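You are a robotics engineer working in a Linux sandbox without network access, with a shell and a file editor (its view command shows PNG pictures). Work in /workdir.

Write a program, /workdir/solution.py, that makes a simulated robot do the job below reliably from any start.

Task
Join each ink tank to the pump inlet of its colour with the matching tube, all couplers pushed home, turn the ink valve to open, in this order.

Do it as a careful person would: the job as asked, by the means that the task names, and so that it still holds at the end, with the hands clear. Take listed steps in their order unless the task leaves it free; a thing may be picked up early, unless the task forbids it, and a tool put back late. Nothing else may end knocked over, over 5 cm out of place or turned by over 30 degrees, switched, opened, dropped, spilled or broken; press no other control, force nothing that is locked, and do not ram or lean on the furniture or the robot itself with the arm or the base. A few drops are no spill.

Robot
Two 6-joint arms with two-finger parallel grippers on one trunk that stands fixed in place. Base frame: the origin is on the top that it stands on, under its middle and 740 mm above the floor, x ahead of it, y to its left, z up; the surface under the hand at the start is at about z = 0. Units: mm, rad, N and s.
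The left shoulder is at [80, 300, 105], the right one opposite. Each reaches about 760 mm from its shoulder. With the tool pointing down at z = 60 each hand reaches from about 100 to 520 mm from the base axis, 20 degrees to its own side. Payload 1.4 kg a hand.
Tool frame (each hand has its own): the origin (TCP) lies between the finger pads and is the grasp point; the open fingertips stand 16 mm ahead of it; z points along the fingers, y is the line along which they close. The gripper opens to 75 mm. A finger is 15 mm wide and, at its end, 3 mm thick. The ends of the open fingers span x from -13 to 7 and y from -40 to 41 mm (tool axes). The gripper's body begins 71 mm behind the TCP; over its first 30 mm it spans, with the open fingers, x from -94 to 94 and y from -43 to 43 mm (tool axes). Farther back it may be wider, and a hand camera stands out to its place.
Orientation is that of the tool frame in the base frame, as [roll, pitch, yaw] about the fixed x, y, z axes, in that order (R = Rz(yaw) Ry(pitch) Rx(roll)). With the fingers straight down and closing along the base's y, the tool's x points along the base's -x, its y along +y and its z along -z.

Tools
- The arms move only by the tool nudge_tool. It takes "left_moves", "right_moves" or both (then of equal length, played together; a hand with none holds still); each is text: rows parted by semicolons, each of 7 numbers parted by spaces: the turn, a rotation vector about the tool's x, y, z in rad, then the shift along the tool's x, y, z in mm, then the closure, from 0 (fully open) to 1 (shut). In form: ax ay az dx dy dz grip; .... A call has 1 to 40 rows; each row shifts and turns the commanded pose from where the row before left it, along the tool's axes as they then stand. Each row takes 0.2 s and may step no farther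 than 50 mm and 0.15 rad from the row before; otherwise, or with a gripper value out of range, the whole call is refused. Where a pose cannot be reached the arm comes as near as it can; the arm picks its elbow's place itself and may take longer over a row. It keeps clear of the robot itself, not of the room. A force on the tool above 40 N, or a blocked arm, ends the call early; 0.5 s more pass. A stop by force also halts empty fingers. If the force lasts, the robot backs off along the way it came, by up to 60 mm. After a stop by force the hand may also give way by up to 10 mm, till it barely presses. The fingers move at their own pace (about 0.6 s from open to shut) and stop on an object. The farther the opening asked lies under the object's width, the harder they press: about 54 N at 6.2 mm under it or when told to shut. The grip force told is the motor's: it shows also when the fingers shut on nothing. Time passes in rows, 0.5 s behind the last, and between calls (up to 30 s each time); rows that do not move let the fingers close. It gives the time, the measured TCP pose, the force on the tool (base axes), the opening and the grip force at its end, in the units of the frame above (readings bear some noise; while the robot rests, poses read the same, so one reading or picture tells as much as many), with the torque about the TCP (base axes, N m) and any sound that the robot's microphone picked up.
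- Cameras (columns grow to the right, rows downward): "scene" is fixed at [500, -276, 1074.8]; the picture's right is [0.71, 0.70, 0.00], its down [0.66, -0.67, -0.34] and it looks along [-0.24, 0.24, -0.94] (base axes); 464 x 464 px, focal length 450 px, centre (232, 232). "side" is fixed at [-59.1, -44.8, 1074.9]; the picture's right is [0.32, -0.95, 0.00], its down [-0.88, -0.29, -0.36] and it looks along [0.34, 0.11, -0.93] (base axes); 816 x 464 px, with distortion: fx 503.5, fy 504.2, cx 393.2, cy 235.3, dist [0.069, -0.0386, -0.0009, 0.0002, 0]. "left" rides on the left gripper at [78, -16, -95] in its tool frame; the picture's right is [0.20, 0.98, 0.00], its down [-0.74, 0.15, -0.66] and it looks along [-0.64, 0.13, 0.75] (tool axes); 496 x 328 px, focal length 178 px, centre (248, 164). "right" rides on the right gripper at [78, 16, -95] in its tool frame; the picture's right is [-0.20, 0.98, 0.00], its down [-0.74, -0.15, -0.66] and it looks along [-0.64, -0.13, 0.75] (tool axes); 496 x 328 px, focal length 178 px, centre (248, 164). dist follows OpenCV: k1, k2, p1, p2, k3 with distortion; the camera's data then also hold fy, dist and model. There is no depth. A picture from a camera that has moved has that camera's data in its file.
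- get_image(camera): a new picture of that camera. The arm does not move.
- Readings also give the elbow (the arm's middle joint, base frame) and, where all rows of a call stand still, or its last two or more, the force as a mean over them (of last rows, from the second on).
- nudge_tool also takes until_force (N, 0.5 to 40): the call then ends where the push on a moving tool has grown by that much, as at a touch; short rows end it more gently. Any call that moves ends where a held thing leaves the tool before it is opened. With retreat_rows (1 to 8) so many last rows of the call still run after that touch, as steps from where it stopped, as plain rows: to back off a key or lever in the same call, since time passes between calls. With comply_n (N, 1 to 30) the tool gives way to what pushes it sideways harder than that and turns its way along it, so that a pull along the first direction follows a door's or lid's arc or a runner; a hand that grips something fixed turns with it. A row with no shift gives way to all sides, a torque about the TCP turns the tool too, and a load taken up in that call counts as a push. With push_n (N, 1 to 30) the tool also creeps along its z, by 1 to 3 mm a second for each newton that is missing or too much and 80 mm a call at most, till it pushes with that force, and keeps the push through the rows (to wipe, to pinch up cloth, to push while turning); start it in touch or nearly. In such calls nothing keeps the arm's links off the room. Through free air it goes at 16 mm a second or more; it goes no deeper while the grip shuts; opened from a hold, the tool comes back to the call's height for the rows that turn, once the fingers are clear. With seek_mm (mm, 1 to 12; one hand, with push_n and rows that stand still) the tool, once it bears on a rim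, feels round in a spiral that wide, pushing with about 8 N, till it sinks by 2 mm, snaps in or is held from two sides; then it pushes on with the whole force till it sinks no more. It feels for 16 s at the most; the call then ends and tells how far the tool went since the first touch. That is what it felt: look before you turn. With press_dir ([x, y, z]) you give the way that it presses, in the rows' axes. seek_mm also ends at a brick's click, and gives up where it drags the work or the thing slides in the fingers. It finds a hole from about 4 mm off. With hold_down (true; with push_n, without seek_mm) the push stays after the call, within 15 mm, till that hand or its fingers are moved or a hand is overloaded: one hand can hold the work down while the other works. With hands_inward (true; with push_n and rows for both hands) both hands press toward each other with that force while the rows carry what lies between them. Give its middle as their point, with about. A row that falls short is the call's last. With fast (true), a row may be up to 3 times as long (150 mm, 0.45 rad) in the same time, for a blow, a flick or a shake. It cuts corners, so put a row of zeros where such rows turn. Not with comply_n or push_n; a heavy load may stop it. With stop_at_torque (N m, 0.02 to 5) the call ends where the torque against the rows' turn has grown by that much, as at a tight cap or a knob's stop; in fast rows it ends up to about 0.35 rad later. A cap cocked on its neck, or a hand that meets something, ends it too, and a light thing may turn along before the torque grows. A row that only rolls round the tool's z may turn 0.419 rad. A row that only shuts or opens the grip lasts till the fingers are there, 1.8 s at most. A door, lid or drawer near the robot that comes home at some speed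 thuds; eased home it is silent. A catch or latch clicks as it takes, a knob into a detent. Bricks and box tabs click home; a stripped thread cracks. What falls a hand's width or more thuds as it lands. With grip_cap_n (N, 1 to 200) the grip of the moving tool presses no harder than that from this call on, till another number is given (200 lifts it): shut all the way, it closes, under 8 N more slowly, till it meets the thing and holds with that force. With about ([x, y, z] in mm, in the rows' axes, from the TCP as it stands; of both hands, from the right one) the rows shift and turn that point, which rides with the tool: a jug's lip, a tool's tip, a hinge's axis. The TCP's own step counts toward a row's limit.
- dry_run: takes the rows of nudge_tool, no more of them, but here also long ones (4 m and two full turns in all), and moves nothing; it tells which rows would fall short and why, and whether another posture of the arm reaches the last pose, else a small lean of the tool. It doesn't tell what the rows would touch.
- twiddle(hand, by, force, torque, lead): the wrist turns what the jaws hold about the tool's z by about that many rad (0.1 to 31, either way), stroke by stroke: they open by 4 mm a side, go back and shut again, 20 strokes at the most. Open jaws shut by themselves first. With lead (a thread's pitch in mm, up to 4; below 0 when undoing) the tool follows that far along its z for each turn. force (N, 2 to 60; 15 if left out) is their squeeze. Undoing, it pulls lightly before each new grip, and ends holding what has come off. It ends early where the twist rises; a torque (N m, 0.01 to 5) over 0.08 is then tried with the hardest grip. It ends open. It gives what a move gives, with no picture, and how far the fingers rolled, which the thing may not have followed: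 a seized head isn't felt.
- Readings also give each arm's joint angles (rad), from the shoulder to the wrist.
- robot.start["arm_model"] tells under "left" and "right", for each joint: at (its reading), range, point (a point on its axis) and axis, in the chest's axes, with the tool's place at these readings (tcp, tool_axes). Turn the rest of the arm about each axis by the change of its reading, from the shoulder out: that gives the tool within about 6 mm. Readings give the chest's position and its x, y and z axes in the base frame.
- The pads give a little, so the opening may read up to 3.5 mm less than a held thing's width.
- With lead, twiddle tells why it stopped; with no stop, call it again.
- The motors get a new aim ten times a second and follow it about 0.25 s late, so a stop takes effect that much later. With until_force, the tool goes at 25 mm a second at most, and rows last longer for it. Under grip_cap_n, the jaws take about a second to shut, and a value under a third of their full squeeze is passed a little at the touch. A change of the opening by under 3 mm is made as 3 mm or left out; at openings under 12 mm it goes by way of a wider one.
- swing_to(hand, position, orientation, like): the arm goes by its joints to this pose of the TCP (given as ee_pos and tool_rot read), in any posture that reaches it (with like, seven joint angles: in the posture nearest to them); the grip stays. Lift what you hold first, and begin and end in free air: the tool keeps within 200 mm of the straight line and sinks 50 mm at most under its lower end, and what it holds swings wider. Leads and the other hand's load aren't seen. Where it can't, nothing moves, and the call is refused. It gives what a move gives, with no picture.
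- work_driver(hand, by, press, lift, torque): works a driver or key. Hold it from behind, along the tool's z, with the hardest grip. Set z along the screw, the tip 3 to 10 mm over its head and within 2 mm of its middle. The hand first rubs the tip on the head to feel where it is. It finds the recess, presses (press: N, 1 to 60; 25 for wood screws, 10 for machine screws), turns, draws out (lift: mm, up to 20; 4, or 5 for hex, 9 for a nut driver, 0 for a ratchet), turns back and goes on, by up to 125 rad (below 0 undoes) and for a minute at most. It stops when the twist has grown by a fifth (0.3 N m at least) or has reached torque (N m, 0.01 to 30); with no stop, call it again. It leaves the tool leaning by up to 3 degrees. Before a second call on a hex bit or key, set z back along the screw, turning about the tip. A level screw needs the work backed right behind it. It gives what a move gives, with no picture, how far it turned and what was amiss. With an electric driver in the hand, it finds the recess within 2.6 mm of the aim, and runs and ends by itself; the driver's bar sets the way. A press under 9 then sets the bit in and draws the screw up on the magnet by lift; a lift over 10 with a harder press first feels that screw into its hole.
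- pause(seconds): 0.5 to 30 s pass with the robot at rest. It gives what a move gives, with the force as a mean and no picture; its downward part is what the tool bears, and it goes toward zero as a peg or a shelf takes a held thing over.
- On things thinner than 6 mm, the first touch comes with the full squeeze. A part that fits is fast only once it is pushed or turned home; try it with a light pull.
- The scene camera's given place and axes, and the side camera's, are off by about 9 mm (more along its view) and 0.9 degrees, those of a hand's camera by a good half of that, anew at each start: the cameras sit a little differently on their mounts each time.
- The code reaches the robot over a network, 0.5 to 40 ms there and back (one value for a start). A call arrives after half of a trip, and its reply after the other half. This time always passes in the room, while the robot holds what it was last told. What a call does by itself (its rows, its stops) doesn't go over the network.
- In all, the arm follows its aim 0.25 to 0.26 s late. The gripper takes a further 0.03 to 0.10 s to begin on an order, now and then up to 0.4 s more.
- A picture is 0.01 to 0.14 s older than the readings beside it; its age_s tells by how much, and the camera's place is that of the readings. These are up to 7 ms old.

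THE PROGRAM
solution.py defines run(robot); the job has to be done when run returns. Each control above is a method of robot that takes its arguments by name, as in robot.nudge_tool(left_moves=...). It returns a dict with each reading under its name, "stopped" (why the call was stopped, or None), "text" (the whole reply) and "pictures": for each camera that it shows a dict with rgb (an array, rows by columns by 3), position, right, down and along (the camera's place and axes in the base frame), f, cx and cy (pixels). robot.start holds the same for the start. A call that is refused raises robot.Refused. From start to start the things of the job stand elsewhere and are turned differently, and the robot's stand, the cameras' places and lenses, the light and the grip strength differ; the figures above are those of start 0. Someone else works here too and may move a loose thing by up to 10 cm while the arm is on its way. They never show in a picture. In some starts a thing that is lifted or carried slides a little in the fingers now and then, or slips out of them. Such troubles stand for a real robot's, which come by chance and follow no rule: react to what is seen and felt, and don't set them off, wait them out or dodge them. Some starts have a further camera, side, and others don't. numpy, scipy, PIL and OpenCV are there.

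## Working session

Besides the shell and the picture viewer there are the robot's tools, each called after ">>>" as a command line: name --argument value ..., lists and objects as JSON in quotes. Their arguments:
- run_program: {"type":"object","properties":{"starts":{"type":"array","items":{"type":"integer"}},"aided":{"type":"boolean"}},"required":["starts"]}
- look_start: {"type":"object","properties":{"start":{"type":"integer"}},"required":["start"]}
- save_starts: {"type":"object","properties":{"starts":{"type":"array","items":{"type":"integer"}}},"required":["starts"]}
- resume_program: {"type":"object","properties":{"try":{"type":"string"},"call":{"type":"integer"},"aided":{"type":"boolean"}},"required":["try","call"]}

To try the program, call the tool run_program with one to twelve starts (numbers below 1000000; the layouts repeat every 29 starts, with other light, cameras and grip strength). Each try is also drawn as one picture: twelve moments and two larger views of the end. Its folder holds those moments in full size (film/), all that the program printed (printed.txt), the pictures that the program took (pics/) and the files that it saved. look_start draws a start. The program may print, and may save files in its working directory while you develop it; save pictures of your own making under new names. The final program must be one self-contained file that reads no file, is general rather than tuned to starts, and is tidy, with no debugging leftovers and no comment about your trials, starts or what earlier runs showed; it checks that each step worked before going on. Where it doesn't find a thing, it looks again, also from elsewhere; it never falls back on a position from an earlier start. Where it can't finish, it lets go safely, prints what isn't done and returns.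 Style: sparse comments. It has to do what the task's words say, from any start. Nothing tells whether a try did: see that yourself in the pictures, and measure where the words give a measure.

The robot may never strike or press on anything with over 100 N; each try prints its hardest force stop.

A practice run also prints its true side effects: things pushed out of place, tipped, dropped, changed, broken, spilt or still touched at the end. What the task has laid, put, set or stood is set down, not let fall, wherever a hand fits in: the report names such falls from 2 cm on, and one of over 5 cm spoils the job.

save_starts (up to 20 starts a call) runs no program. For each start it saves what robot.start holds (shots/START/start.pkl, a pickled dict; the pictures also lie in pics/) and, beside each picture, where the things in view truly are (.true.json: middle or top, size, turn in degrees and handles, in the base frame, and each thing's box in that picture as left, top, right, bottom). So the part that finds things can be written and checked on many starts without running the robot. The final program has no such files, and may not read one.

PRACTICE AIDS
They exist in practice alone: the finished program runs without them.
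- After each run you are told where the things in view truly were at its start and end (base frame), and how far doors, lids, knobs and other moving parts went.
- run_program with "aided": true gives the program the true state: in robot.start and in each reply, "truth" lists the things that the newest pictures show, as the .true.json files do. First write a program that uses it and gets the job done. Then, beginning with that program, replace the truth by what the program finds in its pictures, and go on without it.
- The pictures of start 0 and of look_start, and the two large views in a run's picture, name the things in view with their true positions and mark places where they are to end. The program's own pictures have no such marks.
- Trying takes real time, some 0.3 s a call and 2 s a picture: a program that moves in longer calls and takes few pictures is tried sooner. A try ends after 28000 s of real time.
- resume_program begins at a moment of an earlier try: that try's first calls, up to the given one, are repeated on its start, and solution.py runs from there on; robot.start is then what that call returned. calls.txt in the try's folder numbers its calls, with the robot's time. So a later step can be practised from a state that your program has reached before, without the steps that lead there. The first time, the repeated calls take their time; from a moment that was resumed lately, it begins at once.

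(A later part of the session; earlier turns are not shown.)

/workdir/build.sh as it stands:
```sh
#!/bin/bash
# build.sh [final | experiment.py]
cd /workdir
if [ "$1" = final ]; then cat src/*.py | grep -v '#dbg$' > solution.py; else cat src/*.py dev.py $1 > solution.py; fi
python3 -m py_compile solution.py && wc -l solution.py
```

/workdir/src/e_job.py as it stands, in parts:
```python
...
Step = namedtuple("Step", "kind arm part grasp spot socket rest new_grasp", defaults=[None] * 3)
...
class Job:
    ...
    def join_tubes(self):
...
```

```bash
cd /workdir; grep -l "resume\|log.pkl" *.py; cat mkres.py | head -60; cat res.py | head -50; ls runs | tail -22 | tr '\n' ' '
```

```text
boot.py
boot2.py
boot3.py
dev.py
exlib.py
fr.py
show.py
solution.py
t1.py
t2.py
t4.py
tips.py
tr.py
"""mkres.py RUN N exp.py : builds solution.py that restores the state at picture call N, then runs exp(job, held)"""
from show import *
import base64,subprocess
L=load(sys.argv[1]); N=int(sys.argv[2]); ST=pickle.load(open(sorted(glob.glob('shots/*/start.pkl'))[0],'rb'))
import json
start={k:v for k,v in ST.items() if k not in('pictures','truth')}
start['pictures']={n:{k:v for k,v in ST['pictures'][n].items() if k!='rgb'} for n in SIDES}
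def plain(o):
    if isinstance(o,dict): return {k:plain(v) for k,v in o.items()}
    if isinstance(o,(list,tuple,set)): return [plain(v) for v in o]
    if isinstance(o,(np.ndarray,np.generic)): return o.tolist()
    return o
S=dict(start=start,arms={},N=N)
P=[e for e in L if e['n']<=N]
for n in SIDES:
    E=[e for e in P if e['arm']==n]; e=E[-1]; T=[x for x in E if x['tracked'] and not(x['opening']<20 and x['camera'][0,3]>-160)]
    S['arms'][n]=dict(model=e['model'],local=e['local'],mount=e['mount'],command=e['command'] if e is P[-1] else None,s=[(x['q'],x['camera']) for x in T[:8]+T[8:][-12:]])
S['plugged']=P[-1]['plugged']; S['arm']=P[-1]['arm']
M=[x for x in P if x['marks']]
if M: m=M[-1]; h=Coupler(*m['marks'][0]).moved(inv(m['camera']@inv(m['mount']))); S['held']=(h.colour,h.centre,h.axis)
code=f'''
import json
STATE=json.loads({json.dumps(plain(S))!r})
def experiment(robot):
    reply=robot.start; robot.start=STATE['start']; job=Job(robot); CALLS[0]=STATE['N']
    job.panel.colours='cyan black magenta black cyan magenta yellow white green white green yellow'.split(); job.panel.plugged|=set(STATE['plugged'])
    for a in job.arms:
        s=STATE['arms'][a.name]; a.model,a.local,a.mount=(np.array(s[k]) for k in('model','local','mount'))
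        a.sightings=[(np.array(q),np.array(c),np.diag(1/MODEL_SPREAD/1.3)) for q,c in s['s']]
    reply=robot.pause(seconds=0.5)
    for a in job.arms:
        s=STATE['arms'][a.name]; a.read(reply); a.command=a.q.copy() if s['command'] is None else np.array(s['command']); a.parked=a.name!=STATE['arm']
        a.grip=1.0 if a.opening<16 else 1-a.opening/75
    h=STATE.get('held'); held=h and Coupler(h[0],h[1],np.array(h[2]))
    exp(job,[a for a in job.arms if a.name==STATE['arm']][0],held)
'''
open('res.py','w').write(code+open(sys.argv[3]).read()); subprocess.run(['./build.sh','res.py'])

import json
STATE=json.loads('{"start": {"stopped": null, "text": "t: 0.0\\nleft_ee_pos: [304.8, 296.6, 130.7]\\nleft_tool_rot: [-3.138, -0.016, -3.14]\\nleft_wrist_force: [0.8, -0.1, 0.9]\\nleft_ft_torque: [0.01, -0.03, 0.02]\\nleft_opening: 75.0\\nleft_finger_force: 0.1\\nleft_joint angles: [0.009, 0.077, 0.0, 1.726, 1.354, 1.567, 0.01]\\nleft_elbow: [100.1, 299.9, 368.1]\\nright_ee_pos: [305.7, -296.7, 125.6]\\nright_tool_rot: [3.134, -0.023, -3.133]\\nright_wrist_force: [0.5, -0.2, 0.0]\\nright_ft_torque: [-0.01, -0.02, -0.03]\\nright_opening: 75.0\\nright_finger_force: 0.0\\nright_joint angles: [0.009, 0.087, 0.0, 1.737, 1.34, 1.564, 0.0]\\nright_elbow: [103.0, -300.1, 368.0]\\nchest position: [-0.0, -0.1, 105.1]\\nchest axes: [[1.0, 0.0, 0.0], [0.0, 1.0, 0.0], [0.0, 0.0, 1.0]]", "t": 0.0, "left_ee_pos": [304.8, 296.6, 130.7], "left_tool_rot": [-3.138, -0.016, -3.14], "left_wrist_force": [0.8, -0.1, 0.9], "left_ft_torque": [0.01, -0.03, 0.02], "left_opening": 75.0, "left_finger_force": 0.1, "left_joint angles": [0.009, 0.077, 0.0, 1.726, 1.354, 1.567, 0.01], "left_elbow": [100.1, 299.9, 368.1], "right_ee_pos": [305.7, -296.7, 125.6], "right_tool_rot": [3.134, -0.023, -3.133], "right_wrist_force":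 [0.5, -0.2, 0.0], "right_ft_torque": [-0.01, -0.02, -0.03], "right_opening": 75.0, "right_finger_force": 0.0, "right_joint angles": [0.009, 0.087, 0.0, 1.737, 1.34, 1.564, 0.0], "right_elbow": [103.0, -300.1, 368.0], "chest position": [-0.0, -0.1, 105.1], "chest axes": [[1.0, 0.0, 0.0], [0.0, 1.0, 0.0], [0.0, 0.0, 1.0]], "arm_model": {"left": {"at": [0.0096, 0.07627, 0.0, 1.72578, 1.35455, 1.56696, 0.01117], "range": [[-2.58309, 3.01942], [-1.53589, 2.05949], [0.0, 0.0], [0.03491, 3.05433], [-1.53589, 1.53589], [0.03491, 3.10669], [-2.05949, 2.05949]], "point": [[60.0, 300.0, -40.9], [80.0, 299.8, 0.0], [80.0, 299.8, 0.0], [100.1, 299.6, 263.3], [352.4, 297.2, 265.5], [390.7, 296.8, 190.9], [350.7, 297.1, 156.2]], "axis": [[0.0, 0.0, -1.0], [0.0095, 1.0, 0.0], [0.0, 0.0, 0.0], [0.0095, 1.0, 0.0], [0.0095, 1.0, 0.0], [0.9998, -0.0095, -0.0151], [0.0151, 0.0036, 0.9999]], "slides": [false, false, false, false, false, false, false], "tcp": [304.7, 296.5, 25.9], "tool_axes": [[-0.9999, -0.0016, 0.0151], [-0.0017, 1.0, -0.0036], [-0.0151, -0.0036, -0.9999]]}, "right": {"at": [0.0089, 0.08639, 0.0, 1.7373, 1.33989, 1.56382, 0.0], "range": [[-2.58309, 3.01942], [-1.53589, 2.05949], [0.0, 0.0], [0.03491, 3.05433], [-1.53589, 1.53589], [0.03491, 3.10669], [-2.05949, 2.05949]], "point": [[60.0, -300.0, -40.9], [80.0, -299.8, 0.0], [80.0, -299.8, 0.0], [102.8, -299.6, 263.0], [355.0, -297.4, 259.8], [392.9, -297.1, 185.0], [352.6, -297.2, 150.6]], "axis": [[0.0, 0.0, 1.0], [-0.0088, 1.0, 0.0], [0.0, 0.0, 0.0], [-0.0088, 1.0, 0.0], [-0.0088, 1.0, 0.0], [-0.9997, -0.0088, 0.0219], [-0.022, 0.0067, -0.9997]], "slides": [false, false, false, false, false, false, false], "tcp": [305.7, -296.7, 20.6], "tool_axes": [[-0.9997, -0.0089, 0.0219], [-0.0087, 0.9999, 0.0069], [-0.022, 0.0067,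 -0.9997]]}}, "pictures": {"left": {"position": [227.6, 280.6, 228.3], "right": [-0.2025, 0.9793, -0.0006], "down": [0.7479, 0.155, 0.6455], "along": [0.6322, 0.1303, -0.7637], "f": 177.5, "cx": 248.0, "cy": 164.0, "age_s": 0.027}, "right": {"position": [230.0, -281.9, 223.3], "right": [0.1963, 0.9805, 0.0026], "down": [0.7533, -0.1525, 0.6398], "along": [0.6278, -0.1235, -0.7685], "f": 177.5, "cx": 248.0, "cy": 164.0, "age_s": 0.041}}}, "arms": {"left": {"model": [9.800472867280322e-06, -0.0003246735832160384, 0.012387754636674126, 0.028256708443394563, -0.007728909583969144, -0.0063959912340970934, -7.2213304656132795, -8.938798912652095, 0.006809915738681121, 0.7291108839521468, -0.23169244642779435, 0.48150025248331274, -0.011299220676890818, -0.012739877406050695, 0.0007621013510967351], "local": [-0.04435662630510251, 0.7308704699017881, 0.6378341100411262, -0.0006405122578858427, -0.001068177674806392, 0.004954492527706212], "mount": [[0.20352328411921639, -0.7383242655309219, -0.6430050946528763, 73.92154652993257], [0.9790700967077246, 0.15356983635975724, 0.13355916701284426, -19.65199160048696], [0.00013621327465250687, -0.6567294605000319, 0.7541262474926075, -96.65713500022036], [0.0, 0.0, 0.0, 1.0]], "command": null, "s": [[[-0.10930668970891028, 0.01311925839706093, 1.7565182769147127, 1.3800406977510724, 1.5711024589539027, -0.11079019069463543], [[-0.1873570135668183, 0.7639513878296879, 0.6174752031461814, -218.31441934833646], [0.9822775360490715, 0.14231199935491823, 0.12197596899788146, 318.29901461268736], [0.005309580085985075, 0.6293850743961922, -0.7770754380924739, 237.7910676998551], [0.0, 0.0, 0.0, 1.0]]], [[0.440991502553699, -0.5480991038079464, 2.149319775875285, 0.8403462827524472, 1.6274704899745802, 0.07150044380554928], [[0.19125483210301414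, 0.20879292952362313, 0.959076170999047, -264.1434913408928], [0.974870944127959, 0.07330641921399085, -0.21036352154564777, 234.8738312097954], [-0.11422885577782681, 0.9752085323062796, -0.18952595343309173, 191.7655154337307], [0.0, 0.0, 0.0, 1.0]]], [[0.4134402574796084, 0.10019150867389591, 1.6580904909110552, 1.3827666567618448, 1.5693431498444257, 0.41195479182536343], [[-0.18743902917543834, 0.7562447382770497, 0.626865620504145, -219.12948548957874], [0.9820059425177367, 0.12929747277947828, 0.1376462581863103, 171.19005119612825], [0.023042117993395932, 0.641386045499212, -0.7668722197584558, 238.05929733807358], [0.0, 0.0, 0.0, 1.0]]], [[0.8464501236162856, -0.2585047218753939, 2.177599438597766, 0.8074906793241272, 2.1799189883309253, 0.9163969310521711], [[-0.3447131759014214, 0.10768535600651664, 0.9325109599686784, -256.98823132448985], [0.9343697732379967, 0.1347575177274147, 0.3298386549134616, 113.14015554787692], [-0.09014406923992105, 0.9850097844781524, -0.14707063358527084, 127.6446436346073], [0.0, 0.0, 0.0, 1.0]]], [[0.7743579411983449, 0.4473648790996878, 1.211304454308078, 1.479745992175615, 1.5745903114710782, 0.7760517967676648], [[-0.1916096363927011, 0.7486729427644527, 0.6346452331924287, -216.61909943224939], [0.9809211256725225, 0.12443281823426981, 0.14936605690594318, 24.860757936246237], [0.0328556304278159, 0.6511568923989762, -0.7582316328342538, 236.81596877120455], [0.0, 0.0, 0.0, 1.0]]], [[0.9028253321326442, 0.04901943706722745, 1.6105496526403242, 1.1560034912679127, 1.9581563900138628, 0.8436312454101498], [[-0.17981832415616755, 0.35419304023327064, 0.9177214504129133, -253.56043083830684], [0.9822303194719746, 0.1156240379776448, 0.14783328905130871, 55.45102217370871], [-0.053749137738675, 0.9279969677170598, -0.36869046380438414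, 214.62389830565803], [0.0, 0.0, 0.0, 1.0]]], [[0.6887166807876921, -0.1977523037183653, 2.36058999619576, 0.2727624252861076, 1.884754671985994, 0.3839005865220722], [[0.053235601673009246, 0.13360979816773208, 0.9896031490188838, -220.51355464576682], [0.990359520025223, 0.11984857629820639, -0.06945746795488125, 138.91531990478725], [-0.12788272678482857, 0.9837605097750525, -0.12594152451517315, 82.90803267142618], [0.0, 0.0, 0.0, 1.0]]], [[0.6814395637733666, -0.15393436628397328, 2.439910154984562, 0.15048381925783058, 1.8768644059720163, 0.3906506431281771], [[0.04794960507377759, 0.1344774492341946, 0.9897558542492867, -220.99411205799734], [0.9898588472547196, 0.12625494416282426, -0.06510876735126662, 139.06805795266783], [-0.13371723106925293, 0.982840528632142, -0.12705981816949521, 56.82660039690249], [0.0, 0.0, 0.0, 1.0]]], [[0.6917519068236799, 0.5206758638926038, 1.0782045042613762, 1.4313669943174552, 1.6314099158039919, 0.7064223755646639], [[-0.205459446806068, 0.6694020891912483, 0.7139238465722647, -169.7405657230743], [0.9785866640683434, 0.14978857136237306, 0.14117905225922497, 29.82366019907688], [-0.01243208050722393, 0.7276429253937765, -0.6858434343920266, 229.18320033709088], [0.0, 0.0, 0.0, 1.0]]], [[0.5243123145368189, 0.15688712987260384, 1.5856084250995306, 1.3738660050336253, 1.5654246503526683, 0.5379124626160408], [[-0.20315932559985425, 0.7425912803801159, 0.6381884351233839, -218.32054100443384], [0.9791074608136856, 0.14831175058543902, 0.13911220225868304, 132.00372670342426], [0.00865266437524207, 0.6531169994279, -0.7572075781828298, 237.27887532389414], [0.0, 0.0, 0.0, 1.0]]], [[0.1423597274380261, 0.23530295914296265, 1.4935434967711492, 1.3858143343791545, 1.566327433230716, 0.15500761836744018], [[-0.2008668541295516, 0.7377556599490622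, 0.6444913444920906, -158.95232905012116], [0.9796156590319975, 0.1528722078799184, 0.13031979372768163, 241.01849327880444], [-0.002380649366011638, 0.6575307401719284, -0.7534239565062643, 236.02517828134788], [0.0, 0.0, 0.0, 1.0]]], [[-0.23107307283661435, 0.03160059026581986, 1.7245060248311805, 1.3612409539247614, 1.574229496931063, -0.21731644087495106], [[-0.2014917652892819, 0.7412906698547818, 0.6402259064633823, -213.52463192025013], [0.9794798501629866, 0.14948390393220465, 0.13518056661326233, 350.4163999458558], [0.004504624879413216, 0.6543261459329268, -0.7561990499222139, 235.56669988564502], [0.0, 0.0, 0.0, 1.0]]], [[-0.23194673298604473, -0.000217641660301391, 1.7559113653032186, 1.3528674416897897, 1.572327120578919, -0.21613506029117172], [[-0.2071465747350085, 0.7342056842047565, 0.6465541816870259, -220.14205403921787], [0.9783095432559905, 0.15603889713073782, 0.13624353253082916, 350.04628843649647], [-0.0008568254254398693, 0.6607525072700438, -0.7506033506363676, 234.8473861573716], [0.0, 0.0, 0.0, 1.0]]], [[0.14364928252467704, 0.21990872733032593, 1.5046009033557255, 1.3800572521261885, 1.5730092634296389, 0.15624151062071898], [[-0.20187988968872728, 0.7321583018394521, 0.6505295774880946, -160.95393230488276], [0.9794077325358184, 0.14939797187270018, 0.13579668423555996, 241.83008129203455], [0.0022368702054099327, 0.6645483180686675, -0.7472419483432324, 236.7915185862549], [0.0, 0.0, 0.0, 1.0]]], [[0.540449330631858, 0.16316422579796921, 1.5647479075178496, 1.3738224231930931, 1.5692242108678116, 0.5608088855206845], [[-0.21442902686388557, 0.7289831321741714, 0.6500798300545428, -217.61428906041533], [0.9767383444882133, 0.15898210426710768, 0.1438989121891764, 125.84684445007848], [0.0015488204004468582, 0.6658140007001495, -0.7461161555864007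, 239.16521236707595], [0.0, 0.0, 0.0, 1.0]]], [[0.6895928127808664, 0.5201664067750609, 1.0737164522469909, 1.4323510774226718, 1.6293715817117334, 0.6970426953928694], [[-0.1980568627689224, 0.6691419152388884, 0.7162559433474645, -169.64234377848078], [0.9800325611058086, 0.14830336030118316, 0.13244731970020301, 31.088426295149375], [-0.01759711006167163, 0.7281862471880467, -0.6851533632141544, 230.48944928211145], [0.0, 0.0, 0.0, 1.0]]], [[-0.22859147598607577, 0.016523305658791995, 1.7273694056037041, 1.3676800488079495, 1.5680340391741274, -0.21079626870079193], [[-0.209870122252123, 0.7346771042576586, 0.6451388100753673, -216.25363706457037], [0.9777227524359063, 0.16010764354224574, 0.13573415873870825, 349.14156705961125], [-0.0035708759478119763, 0.6592534375783952, -0.7519123312501494, 238.01375432014763], [0.0, 0.0, 0.0, 1.0]]], [[0.14100536842360875, 0.2326439646207877, 1.4814708641934593, 1.3940928705236466, 1.5703594479105836, 0.15461910921175775], [[-0.20489409051708282, 0.7347935935184667, 0.6466040415860361, -158.18889602836924], [0.9787839333279003, 0.1533789710320821, 0.1358561853737442, 242.01491838246625], [0.0006507920888325432, 0.6607217766725706, -0.7506306084222111, 239.1835216605215], [0.0, 0.0, 0.0, 1.0]]], [[0.5389202353243852, 0.15483407924320342, 1.5752606819122243, 1.3716487283622862, 1.5689624149604144, 0.5542834849433871], [[-0.20965146415780372, 0.7317438569414475, 0.6485346493480085, -218.94373408177012], [0.9777758888428953, 0.1563837135219297, 0.13963683376021543, 128.02467054722857], [0.0007581384941075693, 0.663396609859853, -0.7482675746365587, 239.31133801073221], [0.0, 0.0, 0.0, 1.0]]], [[0.6955902105340708, 0.5094050452300709, 1.0952239266968524, 1.4195436923217184, 1.6317647969401883, 0.7007949514683612], [[-0.19611001464647596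, 0.666636806645557, 0.7191218465467272, -172.3515397684774], [0.9804161666832811, 0.1467832331935228, 0.13129669668090777, 30.551431320703703], [-0.018027819097754406, 0.730787281278671, -0.6823671645528587, 228.95125191999475], [0.0, 0.0, 0.0, 1.0]]]]}, "right": {"model": [0.000309705151863293, 0.003948526699552034, 0.012648799414884511, 0.02315780539726149, 0.01858117723287688, 2.3037246348365945e-05, -5.316630897457675, -14.30501689069348, -0.01137851324601839, 0.7633279610168977, 0.21452026887576195, 0.06444261147143081, 0.00417485665726023, -0.008332156322625989, -0.0005994630154736072], "local": [0.40561599349070576, -1.4616224744264628, 0.5136047066890654, 0.0045522190774840866, -0.004926992501856698, 0.0030931459234370975], "mount": [[-0.20301456300954138, -0.7381746245403791, -0.6433376336658032, 80.33824008093973], [0.9791756456335907, -0.15330031854537166, -0.13309420472706002, 18.305212395396374], [-0.00037709957029535347, -0.6569606046168661, 0.7539248117533711, -99.61446028023434], [0.0, 0.0, 0.0, 1.0]], "command": [-0.039073729182192, -0.12698583196502414, 2.28101648852682, -0.046172351480713525, 1.5316323881890948, -0.02131386359432139], "s": [[[-0.10053740554889333, 0.018153508877102167, 1.7554675819647432, 1.3787999087046485, 1.5723501688251955, -0.09692272598832243], [[0.19281039986639623, 0.7655943898542692, 0.6137502585963044, -222.13184128289285], [0.9810045557301227, -0.1368164341136125, -0.13751845328239437, -297.02511192007387], [-0.021312234516983636, 0.628606787729902, -0.7774312156582008, 238.61339816273315], [0.0, 0.0, 0.0, 1.0]]], [[0.42926629552249157, -0.5523199463499678, 2.1535340396635925, 0.8405419891451242, 1.6164815538237025, 0.06093453953960731], [[-0.18666420469311218, 0.20507779696117823, 0.9607807095689618, -269.425371782222], [0.9769116128047174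, -0.06470580501160308, 0.20360957630987472, -219.18835429672978], [0.10392389260210688, 0.9766044521664594, -0.1882646237482647, 188.78220866063393], [0.0, 0.0, 0.0, 1.0]]], [[0.4110376498351497, 0.0907275245446047, 1.6736642869298106, 1.3767481284299266, 1.5747860880962092, 0.4114639584718987], [[0.18934894398193805, 0.749220145213088, 0.6346779903382544, -227.0709881163031], [0.9810271705554942, -0.11694669304638707, -0.1546258762865936, -154.03368775635025], [-0.04162532936575696, 0.651914599462533, -0.7571490520120846, 236.17489122861858], [0.0, 0.0, 0.0, 1.0]]], [[0.8499422646724684, -0.25994566062272395, 2.1861268403877854, 0.7985330407776247, 2.1863226341418103, 0.9148652251159644], [[0.3427861184238845, 0.0841073682751542, 0.9356407577792419, -263.0415176914203], [0.9352960014001934, -0.12370468721257609, -0.33153965091139315, -93.10646236880511], [0.08785821976739812, 0.9887482495374977, -0.12106953479648487, 122.67508968268264], [0.0, 0.0, 0.0, 1.0]]], [[0.7744894273478649, 0.44296140497258, 1.2188549292059867, 1.4778610989830352, 1.5730737822857452, 0.7729119208665083], [[0.1918508915583609, 0.739689693846166, 0.645021233934223, -223.9716157562324], [0.9804943118754201, -0.1158575913043116, -0.15877003154597522, -4.679181286064342], [-0.04270994952243456, 0.6628998230162148, -0.7474889195545725, 235.23038068809328], [0.0, 0.0, 0.0, 1.0]]], [[0.9080190645629455, 0.05009722842163587, 1.6125779234666155, 1.1572138489619985, 1.9590608563938625, 0.8462317962218433], [[0.17965534412900916, 0.33911187235720985, 0.9234322364701559, -261.66769660591916], [0.9828656224468599, -0.10121034001721288, -0.15405075555071765, -33.6296151451722], [0.041220450483153134, 0.9352858413875339, -0.3514843799686956, 211.3669524004232], [0.0, 0.0, 0.0, 1.0]]], [[-0.3069426182141677, 0.02523313367143941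, 1.7216464378552945, 1.3633842686974609, 1.5532165919690346, -0.2961915465439582], [[0.20190374211060694, 0.7400312197642369, 0.6415517693031402, -224.1987028784124], [0.9793941173064815, -0.15569518535801197, -0.12863192543763569, -351.9204658188894], [0.004694880956177022, 0.6543032959038114, -0.7562176638126203, 239.52884607297645], [0.0, 0.0, 0.0, 1.0]]], [[0.07550271891798291, 0.21191447309219497, 1.502782717318665, 1.3906488919098856, 1.5580995034599827, 0.0840671610928781], [[0.1997438046762829, 0.7338260542654218, 0.6493086589401722, -166.84356944404487], [0.9798373562845113, -0.1464786020340533, -0.13587779206157763, -243.0146582369336], [-0.004600839360682651, 0.6633576269459723, -0.74828837425807, 242.1225095880295], [0.0, 0.0, 0.0, 1.0]]], [[0.4806473005300696, -0.6175414147584048, 2.60291646598245, 0.3910480555312917, 1.6215839939489087, 0.08366490398212975], [[-0.22457433154367348, 0.14981684904564332, 0.9628713732133422, -273.65189849294154], [0.966231272437648, -0.09388157487877787, 0.23996536846346153, -213.40456760101935], [0.1263467363062325, 0.9842464943500263, -0.12367433276330227, 82.56573687726659], [0.0, 0.0, 0.0, 1.0]]], [[0.4764001060019899, -0.5564341196507784, 2.6930714024813267, 0.2403836927804891, 1.6078488213104698, 0.08936004182718495], [[-0.22708130773956006, 0.15470002863720397, 0.9615102603794408, -270.4705895899116], [0.963913905884223, -0.1051517787504345, 0.24456713897954946, -210.33460693040823], [0.13893905756954686, 0.9823497363797018, -0.12523950541429887, 54.738904267756325], [0.0, 0.0, 0.0, 1.0]]], [[0.7792065568432832, 0.33563217406506257, 1.6254778919284447, 0.9299765617436023, 1.7289809968899097, 0.7731814964485585], [[0.19621259097233365, 0.5232578419818642, 0.8292779087546016, -207.4292740854166], [0.9781276127652363, -0.16399398427354514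, -0.12795446951266568, -3.9056824328487862], [0.06904340873756878, 0.836245899198657, -0.543990628396599, 140.07008780560858], [0.0, 0.0, 0.0, 1.0]]], [[0.810857950904723, 0.2770990323574692, 1.8547355411574624, 0.45448441872512413, 2.028958526801679, 0.6921586826657123], [[0.15023147626900346, 0.1414110299231833, 0.9784852702795791, -170.62748278441043], [0.9804437175922941, -0.148571490471675, -0.12906056273249314, -1.1973091601587422], [0.12712442791154932, 0.9787386948696216, -0.16096567023148692, 77.74929397811403], [0.0, 0.0, 0.0, 1.0]]], [[0.6339106041566357, 0.43623094448154, 1.1877288325801898, 1.3848880793661227, 1.5945990850515472, 0.6492288713542035], [[0.20568561630495694, 0.6638318759438581, 0.7190414923536115, -175.50380250142135], [0.9780379084317525, -0.1647387737757193, -0.12768314722513852, -34.41004994705734], [0.03369387059531755, 0.7295124240859312, -0.6831371357118387, 234.24619525294744], [0.0, 0.0, 0.0, 1.0]]], [[0.4671301467309944, 0.11543445400409598, 1.6337801958102627, 1.3626650963263398, 1.5391553198152121, 0.4739589240901969], [[0.1986380423861026, 0.742353551879844, 0.6398860305776309, -225.61737094455017], [0.9800728352408394, -0.15072903494361048, -0.12937540588516364, -130.8570971549399], [0.00040711177811625273, 0.6528337935771618, -0.7575010707739313, 239.12427337303245], [0.0, 0.0, 0.0, 1.0]]], [[0.07502484332534735, 0.22868665263219184, 1.4948116743453483, 1.3882048220829495, 1.5505808604210176, 0.08561939348867163], [[0.20164473041653141, 0.7408830320087985, 0.6406494638854344, -162.6320304429353], [0.979458716965699, -0.15242385011884999, -0.1320136041279606, -242.68889603168068], [-0.00015638143073766372, 0.6541095495376876, -0.7563998101192594, 240.62041894313097], [0.0, 0.0, 0.0, 1.0]]], [[-0.29984342238518785, 0.03473475367074909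, 1.7284164156149144, 1.3465572419738097, 1.5619190884010292, -0.28708465645766074], [[0.20270657826294336, 0.7420581124175638, 0.6389521116047837, -220.93913895408397], [0.9792289819280326, -0.15057987630491662, -0.1357803439537002, -350.3739738326873], [-0.004543575807476734, 0.6532039946657392, -0.7571683414351152, 235.69665846668713], [0.0, 0.0, 0.0, 1.0]]], [[0.5514744976831187, -0.007263148850631167, 2.1188731108747993, 0.9852836521932372, 2.2707129879917334, 1.5889659533717018], [[0.9140553811460174, -0.0916445747579701, 0.39510002798714305, -155.32762995249155], [0.3732450682629398, -0.191138190327837, -0.9078294505112697, -97.78403527926761], [0.1587163482928071, 0.9772755313194079, -0.14050500585020437, 83.82968840286324], [0.0, 0.0, 0.0, 1.0]]], [[0.5494223957842833, 0.04447697860227809, 2.1899541996729788, 0.8747392783302724, 2.278174411772198, 1.5719612636641884], [[0.9111146788607398, -0.07621344851152521, 0.4050451236966974, -156.16048723584515], [0.38758751274089664, -0.1757755665058397, -0.9049192616951399, -99.57843573836023], [0.14016405363650478, 0.9814756545556967, -0.1306123178825442, 54.1813373195321], [0.0, 0.0, 0.0, 1.0]]], [[-0.04948367171925613, -0.08460185934606464, 2.121820765373881, 0.7964455208694883, 1.5385697257899102, -0.045627358769826674], [[0.18480350408154458, 0.5299927714225017, 0.827620279547981, -208.1577271012725], [0.9813089062026871, -0.14550163712572067, -0.12594484586922147, -281.7030669495018], [0.0536702476840693, 0.8354262001120334, -0.5469758392103801, 138.44226071537105], [0.0, 0.0, 0.0, 1.0]]], [[-0.06276448570574346, -0.18760037368975038, 2.3887057714283606, 0.22806845777915044, 1.5119780979924684, -0.03947302247514874], [[0.1510921931042792, 0.15513485987878545, 0.976270620490717, -173.35931642891686], [0.9790423247328537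, -0.15991373359368827, -0.1261099686377577, -285.042969498185], [0.1365550276065606, 0.9748644895874078, -0.1760453105789955, 75.7043101206377], [0.0, 0.0, 0.0, 1.0]]]]}}, "N": 421, "plugged": [0, 1, 3, 4, 6, 7], "arm": "right", "held": ["yellow", [-2.2086678594741187, 0.08698982485088891, 9.707386535906991], [-0.7674572457913247, 0.0009063556035133014, 0.6410994886910404]]}')
def experiment(robot):
    reply=robot.start; robot.start=STATE['start']; job=Job(robot); CALLS[0]=STATE['N']
    job.panel.colours='cyan black magenta black cyan magenta yellow white green white green yellow'.split(); job.panel.plugged|=set(STATE['plugged'])
    for a in job.arms:
        s=STATE['arms'][a.name]; a.model,a.local,a.mount=(np.array(s[k]) for k in('model','local','mount'))
        a.sightings=[(np.array(q),np.array(c),np.diag(1/MODEL_SPREAD/1.3)) for q,c in s['s']]
    reply=robot.pause(seconds=0.5)
    for a in job.arms:
        s=STATE['arms'][a.name]; a.read(reply); a.command=a.q.copy() if s['command'] is None else np.array(s['command']); a.parked=a.name!=STATE['arm']
        a.grip=1.0 if a.opening<16 else 1-a.opening/75
    h=STATE.get('held'); held=h and Coupler(h[0],h[1],np.array(h[2]))
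    exp(job,[a for a in job.arms if a.name==STATE['arm']][0],held)
def exp(job,arm,held):
    np.set_printoptions(precision=2)
    socket=int(np.argmin(abs(SOCKET_Y-arm.tool[1,3]))); tip=held.at(NOSE_END); turn=plug_pose(held,socket)[:3,:3]
    def wrench(c):
        w=np.linalg.solve(arm.chain.jacobian(arm.q).T,(c-arm.q)*STIFFNESS); r=arm.chain.forward(arm.q)[:3,:3]@tip
        return np.r_[w[:3],(w[3:]-np.cross(r,w[:3]))/1000]
    for F in (12,15,18,20,22,24,26,28,30,32):
        arm.press(tip,arm.tool[:3,:3],X*F)
        note(F,carry(arm.tool,tip)-socket_at(socket),np.degrees(rotvec(arm.tool[:3,:3]@turn.T)),'W',wrench(arm.command),arm.reply[arm.name+'_wrist_force'],arm.reply[arm.name+'_ft_torque'],'snap' in arm.reply['text'])
        if 'snap' in arm.reply['text']: break
026_start4 026_start5 026_start6 027_start0 027_start12 027_start6 028_start0 028_start1 028_start12 028_start6 029_start1 029_start3 029_start5 029_start6 030_start10 030_start11 030_start13 030_start2 030_start4 030_start7 030_start8 030_start9 
```

```bash
cd /workdir; cat > e10.py <<'EOF'
def exp(job,arm,held):
    job.history['magenta'].append(Step('plug',arm,None,None,None))
    global CAP_REAL
    CAP_REAL=1200
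    job.join_tubes()
EOF
python3 mkres.py 030_start4 574 e10.py
```

```text
2081 solution.py
```

>>> resume_program --try "030_start4" --call 574

```text
start 4: the program ran to its end; ended at 891 s after 102 calls; force stops 0; side effects: none; picture: runs/031_start4/film.png
truly, at the start (base frame, mm): magenta ink tube middle [208.0, 184.0, 3.0]; magenta coupler middle [303.0, 231.0, 8.0], turned -82.0 degrees; magenta coupler middle [312.0, 168.0, 8.0], turned -82.0 degrees; cyan ink tube middle [198.0, 74.0, 3.0]; cyan coupler middle [302.0, 92.0, 8.0], turned -98.0 degrees; cyan coupler middle [293.0, 29.0, 8.0], turned -98.0 degrees; white ink tube middle [286.0, -64.0, 3.0]; white coupler middle [383.0, -21.0, 8.0], turned -84.0 degrees; white coupler middle [390.0, -85.0, 8.0], turned -84.0 degrees; black ink tube middle [275.0, -174.0, 4.0]; black coupler middle [375.0, -140.0, 8.0], turned -89.0 degrees; black coupler middle [376.0, -204.0, 7.0], turned -89.0 degrees; yellow ink tube middle [207.0, -211.0, 3.0]; yellow coupler middle [302.0, -165.0, 8.0], turned -82.0 degrees; yellow coupler middle [311.0, -229.0, 8.0], turned -82.0 degrees; green ink tube middle [242.0, -407.0, 3.0]
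truly, at the end (base frame, mm): magenta ink tube middle [289.0, -39.0, 13.0]; magenta coupler middle [287.0, 104.0, 12.0], turned -32.0 degrees; magenta coupler middle [422.0, -90.0, 45.0], turned -90.0 degrees; cyan ink tube middle [346.0, 72.0, 27.0]; cyan coupler middle [422.0, 190.0, 45.0], turned -90.0 degrees; cyan coupler middle [422.0, -50.0, 45.0], turned -91.0 degrees; white ink tube middle [325.0, -231.0, 26.0]; white coupler middle [422.0, -170.0, 45.0], turned -90.0 degrees; white coupler middle [422.0, -290.0, 45.0], turned -90.0 degrees; black ink tube middle [323.0, -250.0, 19.0]; black coupler middle [274.0, -167.0, 8.0], turned -5.0 degrees; black coupler middle [393.0, -146.0, 11.0], turned -28.0 degrees; yellow ink tube middle [362.0, -270.0, 29.0]; yellow coupler middle [422.0, -130.0, 45.0], turned -90.0 degrees; yellow coupler middle [422.0, -410.0, 45.0], turned -91.0 degrees; green ink tube middle [329.0, -280.0, 21.0]
Trying again: the magenta coupler does not go in.
```

```bash
cd /workdir; cut -c1-170 runs/031_start4/out.txt | grep -v "push\|option" | head -60; cat runs/031_start4/printed.txt
```

```text
[597] STEP plug right magenta [-152.1  215.1    8.8] yaw 52 pit 1.4 q 3.34 to 180.0 [0.7 0. ] magenta [-75.   20.    7.5] yaw -40 pit 0.0 q 0.00 None t 791.2
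[599]    refit magenta [-151.3  216.5   11.6] yaw 52 pit 7.1 q 0.85
[599]   pre 45 magenta [-153.3  214.6   12.9] yaw 54 pit 13.0 q 4.19 [-0.4 -2.3 -0.2]
[601]    refit magenta [-151.7  215.9   11. ] yaw 54 pit 15.0 q 0.91
[601]   pre 20 magenta [-152.8  214.8   11.5] yaw 54 pit 13.0 q 5.10 [ 1.2 -1.4  2.9]
[602]   at [-1.5  1.5  0.6  0.3 -0.3  0.2] [-0.1, -0.8, -0.1]
[603]   at [-0.1  0.4  0.4  0.3  0.   0.2] [-0.7, 0.3, 0.5]
[605]   light 14.3 7.7 [ 1.2  0.2  4.8  0.1  0.1 -0.2]
[607]   flat 14.3 5.3 [ 1.9  3.2  3.7  1.  -0.6  0.3]
[609]   closed 13.4 magenta [ 1.1  0.  16.2] yaw -180 pit 43.4 q 0.00
[612]   held magenta [ 1.1  0.  16.2] yaw -180 pit 43.4 q 0.00 -> magenta [-2.1 -0.3 19.8] yaw 180 pit 42.9 q 0.57 13.4
[616]    touch [ 0.  -0.5] [-0.3  1.1] [3.2 2.1 2.1]
[619]     seen [2.8 2.5 2.1]
[623]    touch [ 0.  -0.5] [2.4 6. ] [ 2.8 -0.5  0.2]
[626]     seen [ 2.8 -0.4  1.3]
[630]    touch [ 0. -1.] [1.7 5.2] [ 2.6 -1.  -3.6]
[633]     seen [ 2.3 -0.4 -3.9]
[637]    touch [ 0. -1.] [1.1 5.2] [3.2 2.4 1.3]
[640]     seen [2.8 2.3 1.3]
[644]    touch [ 0. -1.] [-1.3  2.1] [2.8 0.4 2.9]
[647]     seen [2.8 0.4 3.5]
[651]    touch [ 0. -1.] [-1.6  5. ] [ 3.   0.9 -3.3]
[654]     seen [ 2.8  1.6 -3. ]
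[658]    touch [ 0. -1.] [1.9 3.1] [ 2.9 -1.8  1. ]
[661]     seen [ 2.8 -2.1  1.4]
[665]    touch [ 0. -1.] [0.2 6. ] [ 3.2  0.  -2.3]
[668]     seen [ 2.9  0.1 -2.2]
[674] TROUBLE the magenta coupler does not go in
[677] FAILED cap
[677] END 224 cpu 6 MB 229
Trying again: the magenta coupler does not go in.
```

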